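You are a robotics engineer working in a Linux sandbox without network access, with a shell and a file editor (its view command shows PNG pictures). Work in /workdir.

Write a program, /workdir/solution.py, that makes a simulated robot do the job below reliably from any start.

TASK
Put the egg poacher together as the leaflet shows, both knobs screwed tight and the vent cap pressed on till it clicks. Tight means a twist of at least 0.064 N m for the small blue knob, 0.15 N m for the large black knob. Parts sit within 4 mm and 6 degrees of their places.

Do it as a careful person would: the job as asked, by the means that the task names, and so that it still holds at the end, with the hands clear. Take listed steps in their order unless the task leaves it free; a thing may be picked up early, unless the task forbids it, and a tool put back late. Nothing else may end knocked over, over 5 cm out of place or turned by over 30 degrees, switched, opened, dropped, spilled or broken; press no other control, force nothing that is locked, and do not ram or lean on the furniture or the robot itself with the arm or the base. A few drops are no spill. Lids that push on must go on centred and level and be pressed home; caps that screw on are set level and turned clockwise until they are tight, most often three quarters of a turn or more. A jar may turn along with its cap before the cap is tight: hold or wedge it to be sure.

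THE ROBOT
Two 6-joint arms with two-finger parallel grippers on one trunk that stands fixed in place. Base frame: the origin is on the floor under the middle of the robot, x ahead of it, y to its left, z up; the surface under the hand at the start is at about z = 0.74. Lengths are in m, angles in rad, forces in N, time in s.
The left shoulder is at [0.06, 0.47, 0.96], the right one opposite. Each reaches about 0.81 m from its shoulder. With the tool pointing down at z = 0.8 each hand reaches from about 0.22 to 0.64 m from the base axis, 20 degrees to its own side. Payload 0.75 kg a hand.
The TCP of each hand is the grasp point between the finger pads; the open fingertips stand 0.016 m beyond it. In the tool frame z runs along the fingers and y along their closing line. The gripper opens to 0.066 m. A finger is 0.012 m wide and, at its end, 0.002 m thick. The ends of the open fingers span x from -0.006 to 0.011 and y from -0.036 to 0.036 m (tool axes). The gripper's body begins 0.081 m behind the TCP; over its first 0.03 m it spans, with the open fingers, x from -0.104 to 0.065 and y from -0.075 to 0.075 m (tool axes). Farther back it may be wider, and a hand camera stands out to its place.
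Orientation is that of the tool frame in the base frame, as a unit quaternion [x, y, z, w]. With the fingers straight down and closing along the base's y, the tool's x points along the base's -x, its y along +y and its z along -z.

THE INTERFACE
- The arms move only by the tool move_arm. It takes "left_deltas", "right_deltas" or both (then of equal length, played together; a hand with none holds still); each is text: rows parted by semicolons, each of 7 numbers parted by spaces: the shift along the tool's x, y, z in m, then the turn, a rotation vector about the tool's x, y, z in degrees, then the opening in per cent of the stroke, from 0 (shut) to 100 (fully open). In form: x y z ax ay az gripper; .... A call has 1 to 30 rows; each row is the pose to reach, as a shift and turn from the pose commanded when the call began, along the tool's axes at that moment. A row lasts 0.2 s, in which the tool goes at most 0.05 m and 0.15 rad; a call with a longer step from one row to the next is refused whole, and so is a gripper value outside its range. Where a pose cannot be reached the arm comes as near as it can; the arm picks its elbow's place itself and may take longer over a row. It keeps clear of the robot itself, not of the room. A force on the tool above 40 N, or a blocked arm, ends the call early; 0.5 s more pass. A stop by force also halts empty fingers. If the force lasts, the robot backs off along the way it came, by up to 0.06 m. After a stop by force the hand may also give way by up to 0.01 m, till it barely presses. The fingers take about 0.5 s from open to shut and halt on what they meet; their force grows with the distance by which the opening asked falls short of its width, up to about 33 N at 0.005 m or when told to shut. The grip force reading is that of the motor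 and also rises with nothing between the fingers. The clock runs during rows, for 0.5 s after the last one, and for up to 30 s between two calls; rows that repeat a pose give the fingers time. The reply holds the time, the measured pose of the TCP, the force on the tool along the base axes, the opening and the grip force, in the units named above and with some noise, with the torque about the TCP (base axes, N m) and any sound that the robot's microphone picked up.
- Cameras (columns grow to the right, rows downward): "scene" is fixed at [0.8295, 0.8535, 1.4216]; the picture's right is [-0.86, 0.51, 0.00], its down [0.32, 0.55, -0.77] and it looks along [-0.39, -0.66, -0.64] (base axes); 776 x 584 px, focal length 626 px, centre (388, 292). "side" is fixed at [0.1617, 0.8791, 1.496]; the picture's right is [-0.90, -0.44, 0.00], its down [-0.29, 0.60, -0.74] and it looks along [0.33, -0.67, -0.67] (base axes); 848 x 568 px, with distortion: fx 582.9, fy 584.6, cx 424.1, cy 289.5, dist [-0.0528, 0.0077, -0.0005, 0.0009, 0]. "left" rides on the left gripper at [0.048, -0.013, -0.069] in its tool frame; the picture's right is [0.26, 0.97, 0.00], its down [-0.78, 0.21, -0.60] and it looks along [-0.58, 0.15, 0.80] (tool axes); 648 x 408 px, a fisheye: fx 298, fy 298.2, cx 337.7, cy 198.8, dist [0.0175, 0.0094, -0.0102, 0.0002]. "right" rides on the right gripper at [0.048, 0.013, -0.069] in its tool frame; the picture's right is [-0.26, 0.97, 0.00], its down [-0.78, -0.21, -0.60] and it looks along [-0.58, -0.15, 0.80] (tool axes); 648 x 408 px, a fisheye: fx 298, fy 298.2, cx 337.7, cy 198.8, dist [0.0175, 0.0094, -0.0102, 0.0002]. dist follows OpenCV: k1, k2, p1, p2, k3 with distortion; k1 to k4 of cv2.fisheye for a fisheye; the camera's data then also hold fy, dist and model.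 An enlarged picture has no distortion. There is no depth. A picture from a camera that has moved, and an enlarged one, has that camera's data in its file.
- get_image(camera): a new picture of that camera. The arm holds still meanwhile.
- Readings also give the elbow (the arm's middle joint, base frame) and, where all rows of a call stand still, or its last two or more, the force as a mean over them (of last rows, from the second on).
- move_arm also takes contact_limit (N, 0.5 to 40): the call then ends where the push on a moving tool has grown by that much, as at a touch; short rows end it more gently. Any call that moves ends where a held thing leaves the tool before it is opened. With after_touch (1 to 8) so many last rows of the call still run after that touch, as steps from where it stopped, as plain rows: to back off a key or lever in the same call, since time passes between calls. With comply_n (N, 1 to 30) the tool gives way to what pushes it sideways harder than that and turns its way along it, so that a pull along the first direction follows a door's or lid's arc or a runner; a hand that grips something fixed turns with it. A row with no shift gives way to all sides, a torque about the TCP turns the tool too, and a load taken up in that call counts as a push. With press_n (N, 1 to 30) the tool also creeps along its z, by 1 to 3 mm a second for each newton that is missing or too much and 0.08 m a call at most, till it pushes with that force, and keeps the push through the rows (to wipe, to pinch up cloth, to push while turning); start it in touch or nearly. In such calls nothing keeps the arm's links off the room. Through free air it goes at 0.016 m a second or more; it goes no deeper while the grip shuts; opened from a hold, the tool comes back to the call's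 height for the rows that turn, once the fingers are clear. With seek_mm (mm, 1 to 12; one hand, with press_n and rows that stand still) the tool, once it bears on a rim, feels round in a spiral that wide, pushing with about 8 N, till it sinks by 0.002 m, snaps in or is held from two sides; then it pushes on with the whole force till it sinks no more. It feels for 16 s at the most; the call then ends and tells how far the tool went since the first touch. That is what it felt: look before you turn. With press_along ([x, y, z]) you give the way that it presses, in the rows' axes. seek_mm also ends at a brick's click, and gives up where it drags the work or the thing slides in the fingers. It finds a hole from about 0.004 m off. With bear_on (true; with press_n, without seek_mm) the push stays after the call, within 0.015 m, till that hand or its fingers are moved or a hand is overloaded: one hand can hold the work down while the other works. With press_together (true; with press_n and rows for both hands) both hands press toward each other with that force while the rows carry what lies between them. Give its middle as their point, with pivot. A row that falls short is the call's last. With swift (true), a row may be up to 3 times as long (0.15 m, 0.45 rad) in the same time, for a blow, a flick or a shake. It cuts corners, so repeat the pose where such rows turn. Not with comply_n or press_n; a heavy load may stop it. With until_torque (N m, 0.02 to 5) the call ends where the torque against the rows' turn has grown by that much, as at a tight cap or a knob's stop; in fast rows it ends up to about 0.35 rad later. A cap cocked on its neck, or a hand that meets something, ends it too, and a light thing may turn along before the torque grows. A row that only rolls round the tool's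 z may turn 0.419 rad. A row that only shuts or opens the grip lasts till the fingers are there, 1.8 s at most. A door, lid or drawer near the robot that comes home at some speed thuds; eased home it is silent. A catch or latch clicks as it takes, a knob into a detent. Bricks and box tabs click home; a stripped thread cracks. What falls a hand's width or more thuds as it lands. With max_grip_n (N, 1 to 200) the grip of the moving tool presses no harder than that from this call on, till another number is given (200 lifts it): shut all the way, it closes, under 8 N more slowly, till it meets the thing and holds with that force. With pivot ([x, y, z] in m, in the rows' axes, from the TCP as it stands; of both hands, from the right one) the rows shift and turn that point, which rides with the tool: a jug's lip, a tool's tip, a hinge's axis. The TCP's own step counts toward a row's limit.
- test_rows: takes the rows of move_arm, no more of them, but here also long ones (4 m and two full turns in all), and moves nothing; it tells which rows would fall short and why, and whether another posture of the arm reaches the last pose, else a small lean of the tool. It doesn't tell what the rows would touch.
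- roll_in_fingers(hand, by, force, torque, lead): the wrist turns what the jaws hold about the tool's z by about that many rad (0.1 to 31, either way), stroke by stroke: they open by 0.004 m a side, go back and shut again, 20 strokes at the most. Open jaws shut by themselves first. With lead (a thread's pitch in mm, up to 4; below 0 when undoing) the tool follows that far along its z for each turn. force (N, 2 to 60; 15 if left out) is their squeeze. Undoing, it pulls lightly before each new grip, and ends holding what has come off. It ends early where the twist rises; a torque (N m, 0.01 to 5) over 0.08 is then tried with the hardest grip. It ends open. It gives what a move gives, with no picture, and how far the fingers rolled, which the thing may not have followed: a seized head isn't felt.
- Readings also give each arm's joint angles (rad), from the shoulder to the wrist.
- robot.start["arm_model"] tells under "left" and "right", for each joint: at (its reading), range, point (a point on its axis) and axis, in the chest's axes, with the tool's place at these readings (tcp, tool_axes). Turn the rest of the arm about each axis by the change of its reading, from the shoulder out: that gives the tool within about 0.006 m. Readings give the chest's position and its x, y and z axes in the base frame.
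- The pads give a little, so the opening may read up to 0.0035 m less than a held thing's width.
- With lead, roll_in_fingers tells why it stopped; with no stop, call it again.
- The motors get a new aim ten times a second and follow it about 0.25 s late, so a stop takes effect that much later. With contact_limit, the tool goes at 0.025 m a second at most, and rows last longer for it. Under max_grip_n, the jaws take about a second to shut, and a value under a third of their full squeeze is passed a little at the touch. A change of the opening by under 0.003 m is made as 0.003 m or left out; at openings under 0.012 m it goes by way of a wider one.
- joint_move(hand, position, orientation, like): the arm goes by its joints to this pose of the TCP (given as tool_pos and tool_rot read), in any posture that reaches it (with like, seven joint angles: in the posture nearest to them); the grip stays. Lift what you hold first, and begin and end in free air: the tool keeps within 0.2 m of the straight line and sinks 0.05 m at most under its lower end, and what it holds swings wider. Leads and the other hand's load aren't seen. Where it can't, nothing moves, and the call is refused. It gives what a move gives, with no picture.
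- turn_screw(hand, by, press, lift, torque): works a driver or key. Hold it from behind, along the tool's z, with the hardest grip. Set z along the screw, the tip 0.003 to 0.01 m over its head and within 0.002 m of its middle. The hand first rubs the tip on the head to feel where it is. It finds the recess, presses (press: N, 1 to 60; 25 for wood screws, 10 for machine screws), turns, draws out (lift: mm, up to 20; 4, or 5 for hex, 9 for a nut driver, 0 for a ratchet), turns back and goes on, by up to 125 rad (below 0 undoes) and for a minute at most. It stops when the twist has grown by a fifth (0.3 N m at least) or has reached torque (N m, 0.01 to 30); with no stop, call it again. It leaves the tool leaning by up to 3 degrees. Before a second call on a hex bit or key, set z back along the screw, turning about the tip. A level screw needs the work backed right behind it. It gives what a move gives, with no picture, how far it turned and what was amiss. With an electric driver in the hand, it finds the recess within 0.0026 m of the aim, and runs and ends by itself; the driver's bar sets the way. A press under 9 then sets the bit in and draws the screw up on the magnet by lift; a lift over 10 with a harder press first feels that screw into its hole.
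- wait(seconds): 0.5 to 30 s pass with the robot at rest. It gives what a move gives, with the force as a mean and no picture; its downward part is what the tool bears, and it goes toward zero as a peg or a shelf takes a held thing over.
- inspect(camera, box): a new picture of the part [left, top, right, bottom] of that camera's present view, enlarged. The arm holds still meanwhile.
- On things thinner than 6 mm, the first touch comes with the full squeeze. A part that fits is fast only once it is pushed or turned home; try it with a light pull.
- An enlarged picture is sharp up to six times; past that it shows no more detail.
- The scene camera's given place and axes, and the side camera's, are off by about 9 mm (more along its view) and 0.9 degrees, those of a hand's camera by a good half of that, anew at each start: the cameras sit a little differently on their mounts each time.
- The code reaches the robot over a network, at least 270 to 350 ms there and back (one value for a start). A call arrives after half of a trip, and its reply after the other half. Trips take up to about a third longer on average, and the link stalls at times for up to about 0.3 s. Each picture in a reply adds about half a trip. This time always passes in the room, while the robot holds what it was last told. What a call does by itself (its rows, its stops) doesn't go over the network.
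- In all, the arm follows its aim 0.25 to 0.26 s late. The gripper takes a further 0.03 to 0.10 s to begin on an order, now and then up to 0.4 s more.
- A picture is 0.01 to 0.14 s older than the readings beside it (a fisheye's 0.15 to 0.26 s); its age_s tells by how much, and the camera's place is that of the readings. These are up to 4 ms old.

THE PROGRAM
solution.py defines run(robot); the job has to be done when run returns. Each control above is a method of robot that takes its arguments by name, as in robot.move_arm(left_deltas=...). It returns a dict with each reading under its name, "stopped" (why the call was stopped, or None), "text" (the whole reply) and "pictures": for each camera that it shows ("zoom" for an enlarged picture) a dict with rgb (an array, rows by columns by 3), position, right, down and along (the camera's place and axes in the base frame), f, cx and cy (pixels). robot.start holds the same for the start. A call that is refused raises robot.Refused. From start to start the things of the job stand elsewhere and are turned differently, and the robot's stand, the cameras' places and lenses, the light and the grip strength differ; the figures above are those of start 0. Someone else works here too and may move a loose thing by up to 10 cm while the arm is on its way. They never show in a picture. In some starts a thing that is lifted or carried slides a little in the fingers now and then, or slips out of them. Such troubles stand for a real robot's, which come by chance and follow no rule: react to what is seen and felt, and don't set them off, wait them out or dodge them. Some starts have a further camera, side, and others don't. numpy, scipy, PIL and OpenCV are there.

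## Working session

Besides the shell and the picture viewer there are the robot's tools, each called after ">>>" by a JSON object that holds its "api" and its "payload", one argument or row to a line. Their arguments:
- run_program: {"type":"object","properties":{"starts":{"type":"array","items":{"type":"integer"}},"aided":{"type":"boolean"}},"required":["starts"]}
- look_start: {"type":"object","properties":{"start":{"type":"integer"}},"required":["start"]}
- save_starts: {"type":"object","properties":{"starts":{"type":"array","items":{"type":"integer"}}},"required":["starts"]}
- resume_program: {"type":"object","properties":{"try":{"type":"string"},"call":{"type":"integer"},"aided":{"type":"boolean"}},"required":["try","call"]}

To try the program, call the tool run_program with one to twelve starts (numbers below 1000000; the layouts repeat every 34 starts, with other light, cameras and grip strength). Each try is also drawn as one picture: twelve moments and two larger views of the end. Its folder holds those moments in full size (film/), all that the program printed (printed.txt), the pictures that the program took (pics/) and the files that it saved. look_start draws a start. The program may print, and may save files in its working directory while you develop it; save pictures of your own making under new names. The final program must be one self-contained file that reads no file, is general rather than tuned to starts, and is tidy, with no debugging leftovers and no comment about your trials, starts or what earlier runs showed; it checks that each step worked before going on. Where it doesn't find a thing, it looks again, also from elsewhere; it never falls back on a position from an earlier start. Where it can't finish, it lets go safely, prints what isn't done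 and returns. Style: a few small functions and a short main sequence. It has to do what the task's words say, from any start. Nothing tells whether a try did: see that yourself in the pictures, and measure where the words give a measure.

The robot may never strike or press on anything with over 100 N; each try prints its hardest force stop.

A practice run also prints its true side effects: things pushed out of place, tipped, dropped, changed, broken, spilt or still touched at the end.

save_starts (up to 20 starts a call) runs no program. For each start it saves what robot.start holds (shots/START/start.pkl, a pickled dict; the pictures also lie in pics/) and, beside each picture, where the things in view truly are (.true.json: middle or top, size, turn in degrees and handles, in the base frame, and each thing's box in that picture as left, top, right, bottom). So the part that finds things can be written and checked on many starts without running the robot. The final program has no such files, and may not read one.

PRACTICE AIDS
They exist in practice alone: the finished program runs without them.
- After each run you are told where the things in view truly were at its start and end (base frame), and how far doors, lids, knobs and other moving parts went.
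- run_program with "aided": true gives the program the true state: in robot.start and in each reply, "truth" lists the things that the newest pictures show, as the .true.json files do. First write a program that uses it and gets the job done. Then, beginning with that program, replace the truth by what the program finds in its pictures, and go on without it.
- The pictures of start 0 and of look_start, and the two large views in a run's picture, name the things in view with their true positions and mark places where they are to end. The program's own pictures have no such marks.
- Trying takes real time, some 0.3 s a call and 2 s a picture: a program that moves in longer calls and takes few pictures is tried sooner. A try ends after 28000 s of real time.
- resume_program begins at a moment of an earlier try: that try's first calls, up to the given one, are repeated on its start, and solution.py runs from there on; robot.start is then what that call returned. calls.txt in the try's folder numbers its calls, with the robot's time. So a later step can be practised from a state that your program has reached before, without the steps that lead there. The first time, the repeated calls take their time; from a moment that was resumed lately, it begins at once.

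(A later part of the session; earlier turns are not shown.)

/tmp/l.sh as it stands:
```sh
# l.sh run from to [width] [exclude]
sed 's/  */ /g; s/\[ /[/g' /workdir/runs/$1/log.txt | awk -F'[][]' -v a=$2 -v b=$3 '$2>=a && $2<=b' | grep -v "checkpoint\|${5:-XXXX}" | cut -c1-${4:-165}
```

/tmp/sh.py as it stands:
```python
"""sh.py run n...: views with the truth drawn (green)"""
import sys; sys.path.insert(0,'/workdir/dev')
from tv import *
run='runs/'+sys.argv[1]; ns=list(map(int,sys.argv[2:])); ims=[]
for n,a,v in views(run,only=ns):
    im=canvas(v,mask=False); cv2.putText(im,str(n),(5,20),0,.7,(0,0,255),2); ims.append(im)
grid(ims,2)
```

>>> {"api": "run_program", "payload": {
  "starts": [307,310,312,352,353,354,355,356,357,358,359,360]
}}

```text
start 307: the program ran to its end; ended at 1582 s after 787 calls; force stops 0; side effects: none; picture: runs/029_start307/film.png
truly, at the start (base frame, m): poacher pan middle [0.563, 0.017, 0.771], turned -29.0 degrees; cup carrier middle [0.515, 0.325, 0.751], turned -70.0 degrees; yellow poaching cup middle [0.342, 0.52, 0.764], turned 135.0 degrees; yellow poaching cup middle [0.477, 0.523, 0.764], turned -89.0 degrees; yellow poaching cup middle [0.711, 0.501, 0.764], turned 69.0 degrees; yellow poaching cup middle [0.667, 0.248, 0.764], turned 171.0 degrees; glass poacher lid middle [0.528, -0.149, 0.771], turned -116.0 degrees; black heat collar middle [0.644, -0.373, 0.744], turned 91.0 degrees; small blue knob middle [0.265, 0.126, 0.75], turned 83.0 degrees; large black knob middle [0.423, -0.411, 0.754], turned 35.0 degrees; red vent cap middle [0.581, -0.391, 0.748], turned -122.0 degrees
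truly, at the end (base frame, m): poacher pan middle [0.387, 0.014, 0.771], turned -20.0 degrees; cup carrier middle [0.321, 0.038, 0.797], turned -110.0 degrees; yellow poaching cup middle [0.371, 0.06, 0.787], turned 23.0 degrees; yellow poaching cup middle [0.298, 0.087, 0.787], turned 115.0 degrees; yellow poaching cup middle [0.271, 0.015, 0.787], turned -155.0 degrees; yellow poaching cup middle [0.344, -0.012, 0.787], turned -65.0 degrees; glass poacher lid middle [0.322, 0.038, 0.827], turned -18.0 degrees; black heat collar middle [0.323, 0.039, 0.846], turned 16.0 degrees; small blue knob middle [0.321, 0.038, 0.812], turned -128.0 degrees; large black knob middle [0.322, 0.038, 0.865], turned -113.0 degrees; red vent cap middle [0.375, 0.021, 0.852], turned 146.0 degrees
Trying again, as a pose is out of the right arm's reach.
Trying again, as the vent cap is not as it was.
Trying again, as the vent cap is not as it was.
Trying again, as a pose is out of the right arm's reach.
The egg poacher is put together.

start 310: the program ran to its end; ended at 1226 s after 601 calls; force stops 0; side effects: none; picture: runs/029_start310/film.png
truly, at the start (base frame, m): poacher pan middle [0.578, -0.11, 0.771], turned -34.0 degrees; cup carrier middle [0.448, 0.183, 0.751], turned -101.0 degrees; yellow poaching cup middle [0.365, 0.413, 0.764], turned 57.0 degrees; yellow poaching cup middle [0.515, 0.419, 0.764], turned 104.0 degrees; yellow poaching cup middle [0.697, 0.396, 0.764], turned -136.0 degrees; yellow poaching cup middle [0.643, 0.122, 0.764], turned 157.0 degrees; glass poacher lid middle [0.567, -0.312, 0.771], turned -112.0 degrees; black heat collar middle [0.471, -0.545, 0.744], turned -102.0 degrees; small blue knob middle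 [0.309, 0.028, 0.75], turned -119.0 degrees; large black knob middle [0.626, -0.502, 0.754], turned 162.0 degrees; red vent cap middle [0.626, -0.599, 0.748], turned 64.0 degrees
truly, at the end (base frame, m): poacher pan middle [0.385, -0.009, 0.771], turned -31.0 degrees; cup carrier middle [0.324, 0.027, 0.797], turned -120.0 degrees; yellow poaching cup middle [0.31, 0.08, 0.787], turned 107.0 degrees; yellow poaching cup middle [0.378, 0.041, 0.787], turned 15.0 degrees; yellow poaching cup middle [0.338, -0.027, 0.787], turned -73.0 degrees; yellow poaching cup middle [0.271, 0.014, 0.787], turned -167.0 degrees; glass poacher lid middle [0.326, 0.026, 0.827], turned -28.0 degrees; black heat collar middle [0.326, 0.026, 0.846], turned -29.0 degrees; small blue knob middle [0.324, 0.027, 0.812], turned 44.0 degrees; large black knob middle [0.326, 0.026, 0.865], turned 20.0 degrees; red vent cap middle [0.375, 0.0, 0.852], turned -135.0 degrees
Trying again, as the carrier is not as it was.
The egg poacher is put together.

start 312: the program ran to its end; ended at 1170 s after 578 calls; force stops 0; side effects: none; picture: runs/029_start312/film.png
truly, at the start (base frame, m): poacher pan middle [0.555, -0.062, 0.771], turned -33.0 degrees; cup carrier middle [0.419, 0.248, 0.751], turned -65.0 degrees; yellow poaching cup middle [0.371, 0.478, 0.764], turned -41.0 degrees; yellow poaching cup middle [0.562, 0.498, 0.764], turned 16.0 degrees; yellow poaching cup middle [0.63, 0.343, 0.764], turned 175.0 degrees; yellow poaching cup middle [0.615, 0.14, 0.764], turned -168.0 degrees; glass poacher lid middle [0.552, -0.283, 0.771], turned -128.0 degrees; black heat collar middle [0.22, -0.206, 0.744], turned -159.0 degrees; small blue knob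 middle [0.308, -0.024, 0.75], turned -113.0 degrees; large black knob middle [0.629, -0.475, 0.754], turned -75.0 degrees; red vent cap middle [0.478, -0.478, 0.748], turned -166.0 degrees
truly, at the end (base frame, m): poacher pan middle [0.375, -0.006, 0.771], turned -30.0 degrees; cup carrier middle [0.315, 0.029, 0.797], turned -118.0 degrees; yellow poaching cup middle [0.299, 0.081, 0.787], turned 111.0 degrees; yellow poaching cup middle [0.367, 0.045, 0.787], turned 19.0 degrees; yellow poaching cup middle [0.263, 0.013, 0.787], turned -165.0 degrees; yellow poaching cup middle [0.331, -0.024, 0.787], turned -71.0 degrees; glass poacher lid middle [0.315, 0.028, 0.827], turned -30.0 degrees; black heat collar middle [0.314, 0.027, 0.846], turned 92.0 degrees; small blue knob middle [0.315, 0.029, 0.812], turned 42.0 degrees; large black knob middle [0.315, 0.028, 0.865], turned 135.0 degrees; red vent cap middle [0.363, 0.0, 0.852], turned -14.0 degrees
The egg poacher is put together.

start 352: the program ran to its end; ended at 1230 s after 581 calls; force stops 0; side effects: none; picture: runs/029_start352/film.png
truly, at the start (base frame, m): poacher pan middle [0.567, -0.084, 0.771], turned -38.0 degrees; cup carrier middle [0.515, 0.225, 0.751], turned -70.0 degrees; yellow poaching cup middle [0.393, 0.45, 0.764], turned 6.0 degrees; yellow poaching cup middle [0.561, 0.479, 0.764], turned -68.0 degrees; yellow poaching cup middle [0.627, 0.369, 0.764], turned -175.0 degrees; yellow poaching cup middle [0.657, 0.116, 0.764], turned 179.0 degrees; glass poacher lid middle [0.574, -0.255, 0.771], turned -148.0 degrees; black heat collar middle [0.337, -0.484, 0.744], turned 39.0 degrees; small blue knob middle [0.33, -0.151, 0.75], turned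 112.0 degrees; large black knob middle [0.362, -0.406, 0.754], turned 104.0 degrees; red vent cap middle [0.676, -0.501, 0.748], turned 90.0 degrees
truly, at the end (base frame, m): poacher pan middle [0.381, -0.015, 0.771], turned -35.0 degrees; cup carrier middle [0.323, 0.025, 0.797], turned -124.0 degrees; yellow poaching cup middle [0.313, 0.079, 0.787], turned 101.0 degrees; yellow poaching cup middle [0.377, 0.036, 0.787], turned 11.0 degrees; yellow poaching cup middle [0.269, 0.015, 0.787], turned -169.0 degrees; yellow poaching cup middle [0.334, -0.029, 0.787], turned -79.0 degrees; glass poacher lid middle [0.324, 0.023, 0.827], turned -34.0 degrees; black heat collar middle [0.324, 0.023, 0.846], turned 82.0 degrees; small blue knob middle [0.323, 0.025, 0.812], turned -74.0 degrees; large black knob middle [0.324, 0.023, 0.865], turned -46.0 degrees; red vent cap middle [0.37, -0.008, 0.852], turned -108.0 degrees
Trying again, as the cup is not as it was.
The egg poacher is put together.

start 353: the program ran to its end; ended at 1312 s after 643 calls; force stops 0; side effects: none; picture: runs/029_start353/film.png
truly, at the start (base frame, m): poacher pan middle [0.578, -0.06, 0.771], turned -34.0 degrees; cup carrier middle [0.5, 0.219, 0.751], turned -67.0 degrees; yellow poaching cup middle [0.435, 0.38, 0.764], turned 180.0 degrees; yellow poaching cup middle [0.363, 0.479, 0.764], turned 128.0 degrees; yellow poaching cup middle [0.468, 0.469, 0.764], turned 177.0 degrees; yellow poaching cup middle [0.668, 0.126, 0.764], turned -178.0 degrees; glass poacher lid middle [0.542, -0.268, 0.771], turned -139.0 degrees; black heat collar middle [0.751, -0.388, 0.744], turned 12.0 degrees; small blue knob middle [0.335, -0.199, 0.75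], turned -79.0 degrees; large black knob middle [0.433, -0.48, 0.754], turned 0.0 degrees; red vent cap middle [0.694, -0.45, 0.748], turned -12.0 degrees
truly, at the end (base frame, m): poacher pan middle [0.369, -0.016, 0.771], turned -37.0 degrees; cup carrier middle [0.311, 0.026, 0.797], turned -125.0 degrees; yellow poaching cup middle [0.366, 0.035, 0.787], turned 9.0 degrees; yellow poaching cup middle [0.302, 0.08, 0.787], turned 101.0 degrees; yellow poaching cup middle [0.32, -0.028, 0.787], turned -80.0 degrees; yellow poaching cup middle [0.258, 0.017, 0.787], turned -168.0 degrees; glass poacher lid middle [0.313, 0.024, 0.827], turned -36.0 degrees; black heat collar middle [0.313, 0.024, 0.846], turned 67.0 degrees; small blue knob middle [0.311, 0.026, 0.812], turned 97.0 degrees; large black knob middle [0.313, 0.024, 0.865], turned -142.0 degrees; red vent cap middle [0.358, -0.009, 0.852], turned 133.0 degrees
Trying again, as the cup is not as it was.
The egg poacher is put together.

start 354: the program ran to its end; ended at 1169 s after 579 calls; force stops 0; side effects: none; picture: runs/029_start354/film.png
truly, at the start (base frame, m): poacher pan middle [0.578, -0.16, 0.771], turned -34.0 degrees; cup carrier middle [0.374, 0.192, 0.751], turned -180.0 degrees; yellow poaching cup middle [0.303, 0.368, 0.764], turned 41.0 degrees; yellow poaching cup middle [0.429, 0.354, 0.764], turned -76.0 degrees; yellow poaching cup middle [0.57, 0.395, 0.764], turned 144.0 degrees; yellow poaching cup middle [0.578, 0.072, 0.764], turned 154.0 degrees; glass poacher lid middle [0.584, -0.35, 0.771], turned -110.0 degrees; black heat collar middle [0.231, -0.209, 0.744], turned 10.0 degrees; small blue knob middle [0.614, 0.19, 0.75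], turned -24.0 degrees; large black knob middle [0.392, -0.566, 0.754], turned -53.0 degrees; red vent cap middle [0.589, -0.509, 0.748], turned 87.0 degrees
truly, at the end (base frame, m): poacher pan middle [0.376, -0.015, 0.771], turned -32.0 degrees; cup carrier middle [0.317, 0.024, 0.797], turned 148.0 degrees; yellow poaching cup middle [0.305, 0.077, 0.787], turned 105.0 degrees; yellow poaching cup middle [0.371, 0.036, 0.787], turned 13.0 degrees; yellow poaching cup middle [0.33, -0.03, 0.787], turned -76.0 degrees; yellow poaching cup middle [0.263, 0.011, 0.787], turned -166.0 degrees; glass poacher lid middle [0.317, 0.021, 0.827], turned -30.0 degrees; black heat collar middle [0.317, 0.021, 0.846], turned -93.0 degrees; small blue knob middle [0.317, 0.024, 0.812], turned 122.0 degrees; large black knob middle [0.317, 0.021, 0.865], turned 167.0 degrees; red vent cap middle [0.365, -0.007, 0.852], turned -124.0 degrees
The egg poacher is put together.

start 355: the program ran to its end; ended at 1217 s after 601 calls; force stops 0; side effects: none; picture: runs/029_start355/film.png
truly, at the start (base frame, m): poacher pan middle [0.578, -0.06, 0.771], turned -34.0 degrees; cup carrier middle [0.435, 0.184, 0.751], turned -48.0 degrees; yellow poaching cup middle [0.479, 0.456, 0.764], turned -105.0 degrees; yellow poaching cup middle [0.696, 0.459, 0.764], turned -167.0 degrees; yellow poaching cup middle [0.591, 0.389, 0.764], turned 161.0 degrees; yellow poaching cup middle [0.659, 0.142, 0.764], turned 171.0 degrees; glass poacher lid middle [0.506, -0.316, 0.771], turned -133.0 degrees; black heat collar middle [0.308, -0.09, 0.744], turned -123.0 degrees; small blue knob middle [0.681, 0.248, 0.75], turned 98.0 degrees; large black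 knob middle [0.613, -0.51, 0.754], turned 106.0 degrees; red vent cap middle [0.528, -0.504, 0.748], turned -120.0 degrees
truly, at the end (base frame, m): poacher pan middle [0.377, -0.004, 0.771], turned -30.0 degrees; cup carrier middle [0.317, 0.031, 0.797], turned -30.0 degrees; yellow poaching cup middle [0.303, 0.084, 0.787], turned 105.0 degrees; yellow poaching cup middle [0.263, 0.017, 0.787], turned -165.0 degrees; yellow poaching cup middle [0.37, 0.045, 0.787], turned 14.0 degrees; yellow poaching cup middle [0.33, -0.022, 0.787], turned -75.0 degrees; glass poacher lid middle [0.319, 0.031, 0.827], turned -30.0 degrees; black heat collar middle [0.319, 0.031, 0.846], turned 26.0 degrees; small blue knob middle [0.317, 0.031, 0.812], turned -139.0 degrees; large black knob middle [0.319, 0.031, 0.865], turned -48.0 degrees; red vent cap middle [0.367, 0.003, 0.852], turned 32.0 degrees
Trying again, as the blue knob is not as it was.
The egg poacher is put together.

start 356: the program ran to its end; ended at 1305 s after 635 calls; force stops 0; side effects: none; picture: runs/029_start356/film.png
truly, at the start (base frame, m): poacher pan middle [0.486, -0.173, 0.771], turned -35.0 degrees; cup carrier middle [0.536, 0.127, 0.751], turned -71.0 degrees; yellow poaching cup middle [0.34, 0.343, 0.764], turned 108.0 degrees; yellow poaching cup middle [0.291, 0.207, 0.764], turned 65.0 degrees; yellow poaching cup middle [0.627, 0.431, 0.764], turned 71.0 degrees; yellow poaching cup middle [0.645, 0.015, 0.764], turned 180.0 degrees; glass poacher lid middle [0.501, -0.326, 0.771], turned -116.0 degrees; black heat collar middle [0.588, -0.519, 0.744], turned -128.0 degrees; small blue knob middle [0.318, 0.125, 0.75], turned -70.0 degrees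; large black knob middle [0.475, -0.519, 0.754], turned 132.0 degrees; red vent cap middle [0.747, -0.485, 0.748], turned 72.0 degrees
truly, at the end (base frame, m): poacher pan middle [0.364, -0.015, 0.771], turned -35.0 degrees; cup carrier middle [0.306, 0.026, 0.797], turned -127.0 degrees; yellow poaching cup middle [0.299, 0.08, 0.787], turned 99.0 degrees; yellow poaching cup middle [0.361, 0.034, 0.787], turned 9.0 degrees; yellow poaching cup middle [0.314, -0.028, 0.787], turned -83.0 degrees; yellow poaching cup middle [0.252, 0.018, 0.787], turned -165.0 degrees; glass poacher lid middle [0.307, 0.024, 0.827], turned -36.0 degrees; black heat collar middle [0.307, 0.025, 0.846], turned -52.0 degrees; small blue knob middle [0.306, 0.026, 0.812], turned 93.0 degrees; large black knob middle [0.307, 0.024, 0.865], turned 5.0 degrees; red vent cap middle [0.353, -0.008, 0.852], turned -142.0 degrees
Trying again, as the carrier is not as it was.
The egg poacher is put together.

start 357: the program ran to its end; ended at 1270 s after 613 calls; force stops 0; side effects: none; picture: runs/029_start357/film.png
truly, at the start (base frame, m): poacher pan middle [0.59, -0.032, 0.771], turned -39.0 degrees; cup carrier middle [0.565, 0.275, 0.751], turned -70.0 degrees; yellow poaching cup middle [0.295, 0.451, 0.764], turned -160.0 degrees; yellow poaching cup middle [0.628, 0.544, 0.764], turned -34.0 degrees; yellow poaching cup middle [0.749, 0.464, 0.764], turned 171.0 degrees; yellow poaching cup middle [0.72, 0.179, 0.764], turned -177.0 degrees; glass poacher lid middle [0.483, -0.224, 0.771], turned -121.0 degrees; black heat collar middle [0.442, -0.446, 0.744], turned -101.0 degrees; small blue knob middle [0.284, 0.153, 0.75], turned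 -108.0 degrees; large black knob middle [0.702, -0.327, 0.754], turned 118.0 degrees; red vent cap middle [0.602, -0.447, 0.748], turned 61.0 degrees
truly, at the end (base frame, m): poacher pan middle [0.387, -0.011, 0.771], turned -28.0 degrees; cup carrier middle [0.325, 0.021, 0.797], turned -117.0 degrees; yellow poaching cup middle [0.308, 0.073, 0.787], turned 107.0 degrees; yellow poaching cup middle [0.377, 0.037, 0.787], turned 18.0 degrees; yellow poaching cup middle [0.342, -0.031, 0.787], turned -71.0 degrees; yellow poaching cup middle [0.272, 0.003, 0.787], turned -163.0 degrees; glass poacher lid middle [0.324, 0.02, 0.827], turned -25.0 degrees; black heat collar middle [0.324, 0.021, 0.846], turned -37.0 degrees; small blue knob middle [0.325, 0.021, 0.812], turned 44.0 degrees; large black knob middle [0.324, 0.02, 0.865], turned -49.0 degrees; red vent cap middle [0.374, -0.004, 0.852], turned -144.0 degrees
The egg poacher is put together.

start 358: the program ran to its end; ended at 1256 s after 592 calls; force stops 0; side effects: none; picture: runs/029_start358/film.png
truly, at the start (base frame, m): poacher pan middle [0.578, -0.06, 0.771], turned -34.0 degrees; cup carrier middle [0.523, 0.216, 0.751], turned -66.0 degrees; yellow poaching cup middle [0.317, 0.358, 0.764], turned -39.0 degrees; yellow poaching cup middle [0.442, 0.428, 0.764], turned -144.0 degrees; yellow poaching cup middle [0.557, 0.416, 0.764], turned -138.0 degrees; yellow poaching cup middle [0.645, 0.115, 0.764], turned 180.0 degrees; glass poacher lid middle [0.546, -0.263, 0.771], turned -129.0 degrees; black heat collar middle [0.596, -0.477, 0.744], turned -122.0 degrees; small blue knob middle [0.267, 0.071, 0.75], turned -87.0 degrees; large black knob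 middle [0.271, -0.158, 0.754], turned 149.0 degrees; red vent cap middle [0.439, -0.479, 0.748], turned -48.0 degrees
truly, at the end (base frame, m): poacher pan middle [0.376, -0.009, 0.771], turned -31.0 degrees; cup carrier middle [0.314, 0.027, 0.797], turned -121.0 degrees; yellow poaching cup middle [0.301, 0.081, 0.787], turned 103.0 degrees; yellow poaching cup middle [0.368, 0.041, 0.787], turned 14.0 degrees; yellow poaching cup middle [0.261, 0.014, 0.787], turned -166.0 degrees; yellow poaching cup middle [0.328, -0.027, 0.787], turned -77.0 degrees; glass poacher lid middle [0.317, 0.027, 0.827], turned -29.0 degrees; black heat collar middle [0.317, 0.027, 0.846], turned -62.0 degrees; small blue knob middle [0.314, 0.027, 0.812], turned 61.0 degrees; large black knob middle [0.317, 0.027, 0.865], turned -27.0 degrees; red vent cap middle [0.366, 0.001, 0.852], turned 104.0 degrees
The egg poacher is put together.

start 359: the program ran to its end; ended at 1196 s after 597 calls; force stops 0; side effects: none; picture: runs/029_start359/film.png
truly, at the start (base frame, m): poacher pan middle [0.554, 0.035, 0.771], turned -32.0 degrees; cup carrier middle [0.315, 0.353, 0.751], turned -102.0 degrees; yellow poaching cup middle [0.519, 0.485, 0.764], turned 141.0 degrees; yellow poaching cup middle [0.484, 0.296, 0.764], turned -86.0 degrees; yellow poaching cup middle [0.629, 0.33, 0.764], turned -26.0 degrees; yellow poaching cup middle [0.62, 0.22, 0.764], turned 177.0 degrees; glass poacher lid middle [0.563, -0.164, 0.771], turned -125.0 degrees; black heat collar middle [0.366, -0.36, 0.744], turned -95.0 degrees; small blue knob middle [0.275, 0.049, 0.75], turned 7.0 degrees; large black knob middle [0.374, -0.292, 0.754], turned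 -22.0 degrees; red vent cap middle [0.445, -0.421, 0.748], turned 70.0 degrees
truly, at the end (base frame, m): poacher pan middle [0.381, 0.007, 0.771], turned -21.0 degrees; cup carrier middle [0.315, 0.032, 0.797], turned -113.0 degrees; yellow poaching cup middle [0.295, 0.083, 0.787], turned 115.0 degrees; yellow poaching cup middle [0.366, 0.052, 0.787], turned 20.0 degrees; yellow poaching cup middle [0.336, -0.019, 0.787], turned -69.0 degrees; yellow poaching cup middle [0.263, 0.012, 0.787], turned -160.0 degrees; glass poacher lid middle [0.315, 0.032, 0.827], turned -22.0 degrees; black heat collar middle [0.315, 0.031, 0.846], turned -85.0 degrees; small blue knob middle [0.315, 0.032, 0.812], turned 166.0 degrees; large black knob middle [0.315, 0.032, 0.865], turned 157.0 degrees; red vent cap middle [0.367, 0.011, 0.852], turned -135.0 degrees
The egg poacher is put together.

start 360: the program ran to its end; ended at 1313 s after 641 calls; force stops 0; side effects: none; picture: runs/029_start360/film.png
truly, at the start (base frame, m): poacher pan middle [0.532, -0.017, 0.771], turned -43.0 degrees; cup carrier middle [0.479, 0.316, 0.751], turned -82.0 degrees; yellow poaching cup middle [0.315, 0.51, 0.764], turned -34.0 degrees; yellow poaching cup middle [0.569, 0.542, 0.764], turned -19.0 degrees; yellow poaching cup middle [0.768, 0.503, 0.764], turned -124.0 degrees; yellow poaching cup middle [0.649, 0.232, 0.764], turned -178.0 degrees; glass poacher lid middle [0.525, -0.172, 0.771], turned -132.0 degrees; black heat collar middle [0.341, -0.369, 0.744], turned 33.0 degrees; small blue knob middle [0.273, 0.251, 0.75], turned -50.0 degrees; large black knob middle [0.522, -0.371, 0.754], turned -176.0 degrees; red vent cap middle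 [0.517, -0.448, 0.748], turned 65.0 degrees
truly, at the end (base frame, m): poacher pan middle [0.377, 0.006, 0.771], turned -24.0 degrees; cup carrier middle [0.313, 0.035, 0.797], turned -115.0 degrees; yellow poaching cup middle [0.295, 0.087, 0.787], turned 111.0 degrees; yellow poaching cup middle [0.332, -0.016, 0.787], turned -70.0 degrees; yellow poaching cup middle [0.365, 0.054, 0.787], turned 18.0 degrees; yellow poaching cup middle [0.262, 0.017, 0.787], turned -161.0 degrees; glass poacher lid middle [0.311, 0.034, 0.827], turned -24.0 degrees; black heat collar middle [0.311, 0.034, 0.846], turned 76.0 degrees; small blue knob middle [0.313, 0.035, 0.812], turned 57.0 degrees; large black knob middle [0.311, 0.034, 0.865], turned 18.0 degrees; red vent cap middle [0.362, 0.011, 0.852], turned -141.0 degrees
Trying again, as the blue knob is not as it was.
The egg poacher is put together.
```

```bash
cd /workdir; export OMP_NUM_THREADS=1; (timeout 550 python3 dev/replay.py 029_start356 > /tmp/a.txt 2>&1 &) ; timeout 550 python3 dev/replay.py 029_start307; sleep 5; cat /tmp/a.txt; grep -n "PICKED\|INSTALLED\|SET ASIDE\|SKEW\|SAID\|FASTENED" runs/029_start356/log.txt | cut -c1-150
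```

```text
Trying again, as a pose is out of the right arm's reach.
Trying again, as the vent cap is not as it was.
Trying again, as the vent cap is not as it was.
Trying again, as a pose is out of the right arm's reach.
The egg poacher is put together.
Trying again, as the carrier is not as it was.
The egg poacher is put together.
18:[41] PICKED left blue knob lean 1
23:[51] SET ASIDE blue knob [383.4 178.2] at [383.4 178.2   0. ] yaw 11
32:[71] SAID Trying again, as the carrier is not as it was. @ persist>assemble>install>fetch>pick>must_see
43:[94] PICKED left carrier lean 0
53:[115] INSTALLED carrier  t 227
60:[126] PICKED left blue knob lean 1
85:[152] INSTALLED blue knob  t 299
115:[216] SKEW believed 0.5 true 0 pan at [319.6  29.5   0.5] yaw -37 votes 1.01 5.44
116:[216] FASTENED 
123:[228] PICKED left cup lean 1
138:[252] INSTALLED cup  t 548
145:[263] PICKED left cup lean 0
160:[284] INSTALLED cup  t 600
167:[302] PICKED left cup lean 1
201:[360] INSTALLED cup  t 738
208:[371] PICKED left cup lean 40
213:[381] SET ASIDE cup [470.7 150.5] at [470.7 150.5   0. ] yaw 179
219:[392] PICKED left cup lean 1
234:[412] INSTALLED cup  t 824
243:[428] PICKED right lid lean 1
253:[442] INSTALLED lid  t 876
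260:[454] PICKED right collar lean 1
275:[477] INSTALLED collar  t 942
282:[489] PICKED right black knob lean 0
307:[516] INSTALLED black knob  t 1022
339:[575] SKEW believed 0.8 true 0 pan at [309.3  23.   -0.2] yaw -36 votes 1.00 2.96
340:[575] FASTENED 
347:[588] PICKED right vent cap lean 31
352:[598] SET ASIDE vent cap [ 614.2 -479.5] at [ 614.2 -479.5    0. ] yaw 1
358:[612] PICKED right vent cap lean 1
380:[633] INSTALLED vent cap  t 1300
383:[633] SAID The egg poacher is put together. @ 
```

```bash
cd /workdir; bash /tmp/l.sh 029_start356 285 362 190; echo; bash /tmp/l.sh 029_start307 570 790 170 " load\|bear\|stir"
```

```text
[286] sight l cup slack 30 True m 0.76 s 1.00 at [630.9 429.6 -0.8] yaw 71 votes 2.16
[288] sight l cup slack 5 True m 0.78 s 0.86 at [630.9 429.6 -0.6] yaw 71 votes 2.70
[295] sight l cup slack 2 True m 0.79 s 0.76 at [631.2 429.6 -0.5] yaw 71 votes 3.25
[300] closed left cup op 2.9 tool [641.7 458.4 51.8] lean 1
[302] load l cup open 2.9 m 0.84/0.84/0.86/0.87 s 0.63 change [-1.5 0.4 0.3 -0.1 -0.2 -0.2] at [629.1 429. 19.4] yaw 72
[302] PICKED left cup lean 1
[307] load l cup open 2.9 m 0.82/0.83/0.83/0.83 s 0.63 change [-0.1 -0. -0.3 0.1 -0. -0. ] at [328. -26.7 81.8] yaw -81
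[307] sight l pan slack 3 True m 0.22 s 0.33 at [315.4 31.4 0.8] yaw -37 votes 0.58
[307] sight l carrier slack 2 False m 0.45 s 0.14 at [314.6 30.6 45.1] yaw -38 votes 0.67
[314] load l cup open 2.9 m 0.78/0.78/0.78/0.78 s 0.63 change [0.1 0. -0.1 0. 0. 0. ] at [326.9 -31.9 68.1] yaw -83
[314] sight l pan slack 3 True m 0.74 s 0.22 at [320.1 29.1 -0.2] yaw -37 votes 0.58
[314] sight l carrier slack 2 False m 0.69 s 0.14 at [319.3 28.3 45.1] yaw -38 votes 0.82
[320] OFFERED cup believed [1.2 -3.1 31.8] 
[323] descended bel [3.2 -5.7 27.6] F [5. -9. -2.] op 2.9
[324] bear 4 bel [4. -7.9 27.8] F [-2. 2. 1.] op 2.9
[325] stir 0.004 bel [-0.8 2.2 29. ] F [-8. 15. -0.] op 2.9
[326] bear 4 bel [0.4 -0.8 29.4] F [-7. 14. -1.] op 2.9
[327] bear 4 bel [1.6 -3.4 29.6] F [-7. 12. -0.] op 2.9
[328] stir 0.006 bel [-2.4 2.9 22.7] F [-5. 10. -0.] op 2.9
[329] bear 4 bel [-2.2 1.2 24.7] F [-4. 10. 2.] op 2.9
[330] bear 4 bel [-1.2 -1.1 24.4] F [-2. 5. 1.] op 2.9
[331] stir 0.008 bel [-1.4 2.8 16.4] F [-3. 6. -1.] op 2.9
[332] bear 4 bel [-1.4 2.2 12. ] F [-4. 7. 1.] op 2.9
[333] bear 4 bel [-0.5 -0. 13.2] F [-1. 2. 2.] op 2.9
[333] MISSED bel [-0.5 -0. 13.2] F [-1. 2. 2.] op 2.9
[335] load l cup open 2.9 m 0.81/0.81/0.82/0.83 s 0.63 change [-0. -0.1 -0.1 0.1 0. -0. ] at [330.2 -30.1 80.7] yaw -82
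[335] sight l pan slack 3 True m 0.46 s 0.31 at [317.7 32.4 -0.5] yaw -37 votes 0.58
[335] sight l carrier slack 2 False m 0.63 s 0.13 at [316.9 31.6 45.1] yaw -38 votes 0.82
[341] load l cup open 2.9 m 0.78/0.77/0.78/0.78 s 0.63 change [0.1 0.1 -0. -0. 0. 0. ] at [325.7 -23.2 57.4] yaw -83
[341] sight l pan slack 3 True m 0.68 s 0.22 at [318.7 32.7 0.1] yaw -37 votes 0.58
[341] sight l carrier slack 2 False m 0.50 s 0.14 at [317.9 31.9 45.1] yaw -38 votes 0.95
[344] OFFERED cup believed [0.2 0.8 31.4] 
[353] descended bel [1. -3.4 2.4] F [-7. 13. 4.] op 2.9
[353] DOWN bel [1. -3.4 2.4] F [-7. 13. 4.] op 2.9
[354] bear 2 bel [1.3 -3.8 2.3] F [1. -1. 8.] op 2.9
[355] released bel [1.1 -3.6 2.2] F [4. -8. 1.] op 13.9
[360] sight l cup slack 3 True m 0.82 s 1.00 at [326.5 -24.9 23.2] yaw -84 votes 0.61
[360] sight l pan slack 3 True m 0.44 s 0.50 at [317.8 32.2 -0.7] yaw -37 votes 0.02
[360] sight l carrier slack 2 True m 0.27 s 0.29 at [319.9 27.8 46.2] yaw -41 votes 0.29
[360] INSTALLED cup t 738
[362] sight l cup slack 30 True m 0.65 s 0.97 at [648.2 12.9 -0.3] yaw 180 votes 1.46

[570] sight r lid slack 6 True m 0.60 s 0.72 at [326.7 36.7 54.4] yaw -18 votes 0.93
[570] sight r collar slack 2 True m 0.59 s 0.62 at [326.6 37.7 102.4] yaw -82 
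[570] sight r lid slack 3 True m 0.60 s 0.72 at [326.7 36.7 54.4] yaw -18 votes 1.84
[570] sight r collar slack 2 True m 0.59 s 0.62 at [326.6 37.7 102.4] yaw -82 
[572] sight r lid slack 6 True m 0.69 s 0.73 at [327.1 37.5 54.3] yaw -19 votes 2.57
[572] sight r collar slack 2 True m 0.72 s 0.62 at [327.3 38. 101.2] yaw -82 
[572] sight r lid slack 3 True m 0.68 s 0.73 at [327.1 37.5 54.3] yaw -19 votes 3.30
[572] sight r collar slack 2 True m 0.71 s 0.62 at [327.3 38. 101.3] yaw -82 
[572] SKEW believed 1.6 true 0 pan at [327.7 37.7 -1.7] yaw -20 votes 0.96 3.30
[572] FASTENED 
[574] sight r vent cap slack 30 True m 0.56 s 1.00 at [585.3 -389.9 -0.3] yaw 0 
[576] sight r vent cap slack 5 True m 0.80 s 1.00 at [585.6 -390.3 0.5] yaw 0 
[580] sight r vent cap slack 2 True m 0.94 s 1.00 at [585.4 -390.3 1. ] yaw 0 
[583] closed right vent cap op 16.9 tool [587.3 -391. 18.3] lean 0
[585] PICKED right vent cap lean 1
[588] sight r lid slack 3 True m 0.71 s 0.42 at [326.1 37.1 54.5] yaw -19 votes 3.36
[588] sight r collar slack 2 False m 0.00 s 0.00 at [325.7 37.5 101.3] yaw -82 
[588] sight r vent slack 3 True m 0.60 s 0.64 at [379.3 19.3 55. ] yaw -19 
[592] sight r lid slack 3 True m 0.72 s 0.41 at [326. 36.9 54.5] yaw -19 votes 3.32
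[592] sight r collar slack 2 False m 0.23 s 0.27 at [325.6 37.3 101.3] yaw -82 
[592] sight r vent slack 3 True m 0.50 s 0.54 at [379.4 18.9 55.4] yaw -19 
[596] OFFERED vent cap believed [0.2 0.4 14.9] 
[598] descended bel [2.6 3.7 18.9] F [6. 9. 0.] op 16.9
[604] DOWN bel [0.1 -0.8 -1.4] F [-9. -12. 6.] op 16.9
[606] released bel [0.3 -0.7 -0.4] F [-2. -3. -0.] op 42.8
[609] sight r vent cap slack 3 True m 0.72 s 1.00 at [378.7 16.3 103.8] yaw 152 
[609] sight r lid slack 3 True m 0.49 s 0.57 at [326. 34.7 54.5] yaw -19 votes 0.02
[609] sight r collar slack 2 True m 0.72 s 0.62 at [325.9 35.5 101.5] yaw -82 
[609] sight r vent slack 3 False m 0.03 s 0.42 at [379.6 17.2 56. ] yaw -19 
[609] INSTALLED vent cap t 1229
[611] sight r vent cap slack 3 True m 0.72 s 1.00 at [374.4 10. 102.4] yaw 152 
[613] sight r vent cap slack 3 False m 0.07 s 1.00 at [374.4 10. 102.4] yaw 152 
[613] SAID Trying again, as the vent cap is not as it was. @ persist>assemble>press_home>must_see
[617] sight l vent cap slack 130 True m 0.70 s 1.00 at [372.8 13.9 104. ] yaw 152 
[619] sight l vent cap slack 130 True m 0.67 s 1.00 at [372.8 14.3 103.8] yaw 152 
[621] sight l vent cap slack 130 True m 0.57 s 1.00 at [372.7 14.2 103.8] yaw 152 
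[621] POSTURE vent cap True level 99 tilt 0 head 0 middle [371.8 12.9 847.5] TRUE []
[621] sight l vent cap slack 3 True m 0.62 s 1.00 at [374. 12.9 99.8] yaw 152 
[621] sight l vent cap slack 3 True m 0.63 s 1.00 at [374.3 15. 99.3] yaw 152 
[621] sight l vent cap slack 3 True m 0.66 s 1.00 at [371.9 12.7 99. ] yaw 152 
[623] sight l lid slack 6 True m 0.53 s 0.66 at [319.6 33.5 55.7] yaw -18 votes 0.18
[623] sight l collar slack 2 True m 0.65 s 0.65 at [319.9 33.9 102.4] yaw -82 
[625] sight l vent cap slack 6 True m 0.69 s 1.00 at [374. 13.5 99.3] yaw 152 
[627] sight l vent cap slack 5 True m 0.65 s 1.00 at [373.1 13.7 102.1] yaw 152 
[630] sight l vent cap slack 2 True m 0.64 s 1.00 at [373.1 13.8 102.3] yaw 152 
[635] closed left vent cap op 16.9 tool [374. 11.4 120.9] lean 0
[637] PICKED left vent cap lean 0
[639] sight l lid slack 3 True m 0.70 s 0.52 at [320.4 34.4 55.3] yaw -19 votes 0.37
[639] sight l collar slack 2 False m 0.99 s 0.08 at [320. 34.8 102.4] yaw -82 
[639] sight l vent slack 3 True m 0.55 s 0.74 at [373.4 15.6 55.2] yaw -19 
[642] sight l lid slack 3 True m 0.75 s 0.45 at [320.4 34.3 55.6] yaw -19 votes 0.35
[642] sight l collar slack 2 False m 0.85 s 0.19 at [319.9 34.6 102.4] yaw -82 
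[642] sight l vent slack 3 True m 0.39 s 0.43 at [373.7 15.6 55.9] yaw -19 
[646] OFFERED vent cap believed [0. 0.8 11.7] 
[650] descended bel [1.3 -1.9 5.1] F [-3. 5. 8.] op 16.9
[656] MISSED bel [0.4 -1.8 2.5] F [1. -1. 9.] op 16.7
[658] sight l lid slack 3 True m 0.71 s 0.51 at [319.7 34.1 55.5] yaw -19 votes 0.43
[658] sight l collar slack 2 False m 0.99 s 0.10 at [319.3 34.4 102.4] yaw -82 
[658] sight l vent slack 3 True m 0.39 s 0.62 at [372.7 15.4 56.1] yaw -19 
[662] sight l lid slack 3 True m 0.70 s 0.40 at [319.7 34. 54.8] yaw -19 votes 0.43
[662] sight l collar slack 2 False m 0.80 s 0.29 at [319.2 34.3 102.4] yaw -82 
[662] sight l vent slack 3 False m 0.47 s 0.29 at [372.6 15.3 56.1] yaw -19 
[667] OFFERED vent cap believed [-0.3 0.6 11. ] 
[671] descended bel [0.5 -0.4 -0.1] F [-4. 7. 3.] op 16.7
[674] DOWN bel [-0.6 1. -2.3] F [-6. 8. 7.] op 16.0
[676] released bel [-0.8 2.6 -8.4] F [-2. 4. 2.] op 41.9
[679] sight l vent cap slack 3 False m 0.11 s 1.00 at [372. 16.3 104.5] yaw 11 
[679] SAID Trying again, as the vent cap is not as it was. @ persist>assemble>install>check_seated>must_see
[682] sight l vent cap slack 130 False m 0.08 s 1.00 at [372. 16.3 104.5] yaw 11 
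[684] sight l vent cap slack 130 False m 0.11 s 1.00 at [372. 16.3 104.5] yaw 11 
[686] sight l vent cap slack 130 False m 0.17 s 1.00 at [372. 16.3 104.5] yaw 11 
[686] POSTURE vent cap True level 41 tilt 0 head 0 middle [455.4 -17.1 789.8] TRUE []
[686] sight l vent cap slack 3 True m 0.89 s 1.00 at [455.9 -16.5 41.4] yaw 11 
[686] sight l vent cap slack 3 True m 0.84 s 1.00 at [456.1 -16.2 41.4] yaw 11 
[686] sight l vent cap slack 3 True m 0.79 s 1.00 at [455.5 -17.1 41.1] yaw 11 
[689] sight r vent cap slack 6 True m 0.31 s 1.00 at [455.4 -22.6 40.7] yaw 11 
[693] sight r vent cap slack 5 True m 0.74 s 1.00 at [459.5 -15.5 43.6] yaw 11 
[696] SAID Trying again, as a pose is out of the right arm's reach. @ persist>recover>set_aside>pick>move>must_solve
[699] sight r vent cap slack 130 True m 0.88 s 1.00 at [462.1 -11.7 41.6] yaw 11 
[701] sight r vent cap slack 130 True m 0.83 s 1.00 at [460.8 -11.7 41.7] yaw 11 
[703] sight r vent cap slack 130 True m 0.79 s 1.00 at [462.5 -13.3 42.2] yaw 11 
[703] POSTURE vent cap True level 44 tilt 0 head 0 middle [461.9 -13.3 792.4] TRUE []
[703] sight r vent cap slack 3 True m 0.89 s 1.00 at [461.2 -12.5 43.7] yaw 11 
[703] sight r vent cap slack 3 True m 0.85 s 1.00 at [460.7 -12.6 43.7] yaw 11 
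[703] sight r vent cap slack 3 True m 0.88 s 1.00 at [461.7 -13.2 44.3] yaw 11 
[706] sight l vent cap slack 6 True m 0.81 s 1.00 at [454.9 -16.4 43.6] yaw 11 
[708] sight l vent cap slack 5 True m 0.89 s 1.00 at [454.3 -15.7 45.2] yaw 11 
[710] sight l vent cap slack 2 True m 0.86 s 1.00 at [454.1 -15.7 45.2] yaw 11 
[713] closed left vent cap op 16.7 tool [455.6 -16.2 65.8] lean 8
[715] PICKED left vent cap lean 8
[721] descended bel [76.2 183.2 -104.6] F [-2. 1. 8.] op 16.6
[723] released bel [74. 185. -107.7] F [-4. 3. 3.] op 42.7
[724] SET ASIDE vent cap [448.8 198.5] at [448.8 198.5 0. ] yaw 27
[726] sight l vent cap slack 130 True m 0.64 s 1.00 at [448.7 198.2 -0.8] yaw 27 
[728] sight l vent cap slack 130 True m 0.81 s 1.00 at [449. 198.6 -0.5] yaw 27 
[730] sight l vent cap slack 130 True m 0.63 s 1.00 at [448.8 198.4 -0.9] yaw 27 
[730] POSTURE vent cap True level 0 tilt 0 head 0 middle [448.7 197.9 748.5] TRUE []
[730] sight l vent cap slack 3 True m 0.62 s 1.00 at [448.7 198.2 -0.9] yaw 27 
[730] sight l vent cap slack 3 True m 0.81 s 1.00 at [449. 198.6 -0.5] yaw 27 
[730] sight l vent cap slack 3 True m 0.63 s 1.00 at [448.7 198.4 -0.9] yaw 27 
[732] sight l lid slack 6 True m 0.67 s 0.72 at [318.9 35.7 55.5] yaw -19 votes 0.76
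[732] sight l collar slack 2 True m 0.71 s 0.62 at [319.5 36.2 102.1] yaw -82 
[734] sight l vent cap slack 30 True m 0.50 s 1.00 at [448.4 198.3 -0.2] yaw 27 
[736] sight l vent cap slack 5 True m 0.90 s 1.00 at [448.6 198.6 -0.5] yaw 27 
[738] sight l vent cap slack 2 True m 0.86 s 1.00 at [448.8 198.4 -0.3] yaw 27 
[743] closed left vent cap op 16.9 tool [449.7 197.9 18.5] lean 0
[745] PICKED left vent cap lean 0
[748] sight l lid slack 3 True m 0.76 s 0.46 at [319.3 35.9 54.9] yaw -19 votes 0.66
[748] sight l collar slack 2 False m 0.79 s 0.12 at [318.9 36.2 102.1] yaw -82 
[748] sight l vent slack 3 True m 0.51 s 0.54 at [372.8 17.6 55.8] yaw -19 
[752] sight l lid slack 3 True m 0.78 s 0.44 at [319.1 36.2 55.3] yaw -19 votes 0.63
[752] sight l collar slack 2 False m 0.78 s 0.19 at [318.7 36.6 102.1] yaw -82 
[752] sight l vent slack 3 True m 0.44 s 0.43 at [372.6 17.9 55.9] yaw -19 
[755] OFFERED vent cap believed [-0.7 -0.4 10.4] 
[758] descended bel [1.1 -1.2 5.3] F [2. -0. 11.] op 16.7
[761] DOWN bel [-2.2 0.9 -1.7] F [3. -2. 10.] op 16.7
[763] released bel [-2.5 0.9 -2. ] F [4. -6. 2.] op 42.8
[766] sight l vent cap slack 3 True m 0.63 s 1.00 at [373. 18.5 103.7] yaw -139 
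[766] sight l lid slack 3 True m 0.52 s 0.59 at [320.1 36.3 55. ] yaw -19 votes 0.02
[766] sight l collar slack 2 True m 0.81 s 0.65 at [320.1 36.9 101.7] yaw -82 
[766] sight l vent slack 3 False m 0.00 s 0.01 at [374.1 18.3 56. ] yaw -19 
[766] INSTALLED vent cap t 1547
[768] sight l vent cap slack 3 True m 0.81 s 1.00 at [372.8 18.6 103.8] yaw -139 
[770] sight l vent cap slack 3 True m 0.67 s 1.00 at [372.6 18.5 103.2] yaw -139 
[777] pressed 5 F [-2. 2. 5.] tip [0.6 -0.4 18. ]
[778] pressed 10 F [-3. 4. 11.] tip [0.8 -0.5 17.9]
[779] pressed 15 F [2. -2. 18.] tip [0.7 -0.5 17.8]
[780] pressed 20 F [-3. 4. 19.] tip [0.8 -0.6 17.8]
[781] ! heard: snap
[781] pressed 25 F [-5. 6. 22.] tip [0.6 -0.2 16.7]
[783] PRESSED 
[783] SAID The egg poacher is put together. @ 
```

```bash
cd /workdir; export OMP_NUM_THREADS=1; bash /tmp/l.sh 029_start356 216 285 150 "pan slack\|bear" | grep -v "sight l cup slack [25]"; bash /tmp/l.sh 029_start307 640 680 170 "sight"; python3 /tmp/sh.py 029_start307 609 611 613 658 662 679
```

```text
[216] sight l carrier slack 2 True m 0.52 s 0.93 at [320.2 28.3 45. ] yaw -37 votes 5.44
[216] SKEW believed 0.5 true 0 pan at [319.6 29.5 0.5] yaw -37 votes 1.01 5.44
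[216] FASTENED 
[218] sight l cup slack 30 True m 0.79 s 1.00 at [342.7 342.2 -2.1] yaw 108 votes 1.10
[226] closed left cup op 2.9 tool [334.5 372.6 51. ] lean 1
[228] load l cup open 2.9 m 0.79/0.80/0.84/0.84 s 0.64 change [-0.9 -0.2 0.5 -0.1 -0. -0.2] at [343.8 342.6 18.1] yaw 108
[228] PICKED left cup lean 1
[230] load l cup open 2.9 m 0.71/0.71/0.70/0.72 s 0.64 change [-0. 0. 0.2 -0. 0. -0. ] at [314.8 82.3 73.2] yaw 98
[230] sight l carrier slack 2 True m 0.59 s 0.36 at [320.2 28.2 45.6] yaw -36 votes 6.37
[235] load l cup open 2.9 m 0.72/0.72/0.73/0.74 s 0.64 change [-0. 0. 0.1 -0. 0. -0. ] at [310.5 82.7 56.9] yaw 99
[235] sight l carrier slack 2 True m 0.57 s 0.34 at [320.3 28.2 45.9] yaw -37 votes 7.33
[238] OFFERED cup believed [0.9 0.1 30.3] 
[247] descended bel [0.3 -0.9 -0.2] F [0. -0. 5.] op 2.9
[247] DOWN bel [0.3 -0.9 -0.2] F [0. -0. 5.] op 2.9
[249] released bel [0.6 -0.1 -0.9] F [-2. 3. 2.] op 13.9
[252] sight l cup slack 3 True m 0.81 s 1.00 at [312.4 82.5 21. ] yaw 98 votes 0.48
[252] sight l carrier slack 2 True m 0.70 s 0.45 at [320.8 27.7 44.8] yaw -37 votes 1.18
[252] INSTALLED cup t 548
[254] sight l cup slack 30 True m 0.78 s 1.00 at [293.3 206.2 -1.1] yaw 64 votes 1.66
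[261] closed left cup op 2.9 tool [309. 233.9 50.6] lean 0
[263] load l cup open 2.9 m 0.73/0.74/0.75/0.74 s 0.63 change [-1.3 -0.2 -0.9 0.2 -0.1 -0.2] at [292.8 207. 17. ] yaw 65
[263] PICKED left cup lean 0
[265] load l cup open 2.9 m 0.84/0.84/0.84/0.83 s 0.63 change [0. 0.2 0.1 -0.1 -0. 0. ] at [379.6 39.7 73.8] yaw 9
[265] sight l carrier slack 2 True m 0.56 s 0.30 at [319.3 27.7 45.5] yaw -38 votes 1.65
[269] load l cup open 2.9 m 0.83/0.83/0.83/0.83 s 0.63 change [0.1 0.1 0. -0. 0. 0. ] at [374.2 37.3 56.4] yaw 7
[269] sight l carrier slack 2 True m 0.57 s 0.28 at [319.2 27.8 45.9] yaw -38 votes 2.13
[271] OFFERED cup believed [0.3 -0.3 28.9] 
[279] descended bel [1.4 -1. 0.9] F [2. -3. 3.] op 2.9
[279] DOWN bel [1.4 -1. 0.9] F [2. -3. 3.] op 2.9
[281] released bel [0.9 -0.4 0.2] F [0. -0. 2.] op 13.9
[284] sight l cup slack 3 True m 0.81 s 1.00 at [375.1 35.8 22.7] yaw 8 votes 0.61
[284] sight l carrier slack 2 True m 0.51 s 0.42 at [319. 27.7 45.1] yaw -36 votes 0.67
[284] INSTALLED cup t 600
[642] load l vent cap open 16.9 m 0.63/0.66/0.58/0.63 s 0.62 change [-0.1 0. 0.2 0. -0. 0. ] at [375.5 15.4 121.1] yaw 12
[646] OFFERED vent cap believed [0. 0.8 11.7] 
[650] descended bel [1.3 -1.9 5.1] F [-3. 5. 8.] op 16.9
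[651] bear 4 bel [1.8 -2.1 5.1] F [-7. 10. 5.] op 16.9
[652] stir 0.0035 bel [-0.1 -1.2 4.5] F [-1. 1. 4.] op 16.9
[653] bear 4 bel [-0.2 -1. 4.4] F [-2. 0. 6.] op 16.9
[654] bear 4 bel [0. -1.3 4.4] F [-3. 4. 6.] op 16.9
[655] stir 0.005 bel [0.5 -1.9 2.6] F [3. -6. 6.] op 16.7
[656] bear 4 bel [0.4 -1.8 2.5] F [1. -1. 9.] op 16.7
[656] MISSED bel [0.4 -1.8 2.5] F [1. -1. 9.] op 16.7
[658] load l vent cap open 16.7 m 0.13/0.22/0.68/0.72 s 0.58 change [-2.9 0.3 1. 0.2 -8.7 0.4] at [374.3 13.9 138.8] yaw 11
[662] load l vent cap open 16.7 m 0.50/0.66/0.63/0.71 s 0.58 change [-0.8 0.2 1.8 -0. -0.1 0. ] at [375. 15.4 120.3] yaw 12
[667] OFFERED vent cap believed [-0.3 0.6 11. ] 
[671] descended bel [0.5 -0.4 -0.1] F [-4. 7. 3.] op 16.7
[672] bear 4 bel [0.8 -0.8 -0.3] F [2. -3. 10.] op 16.7
[673] stir 0.0035 bel [0.2 1.3 -1.9] F [-4. 5. 6.] op 16.0
[674] bear 4 bel [-0.6 1. -2.3] F [-6. 8. 7.] op 16.0
[674] DOWN bel [-0.6 1. -2.3] F [-6. 8. 7.] op 16.0
[675] bear 2 bel [-0.6 1. -2.3] F [-4. 5. 7.] op 16.0
[676] released bel [-0.8 2.6 -8.4] F [-2. 4. 2.] op 41.9
[679] SAID Trying again, as the vent cap is not as it was. @ persist>assemble>install>check_seated>must_see
```

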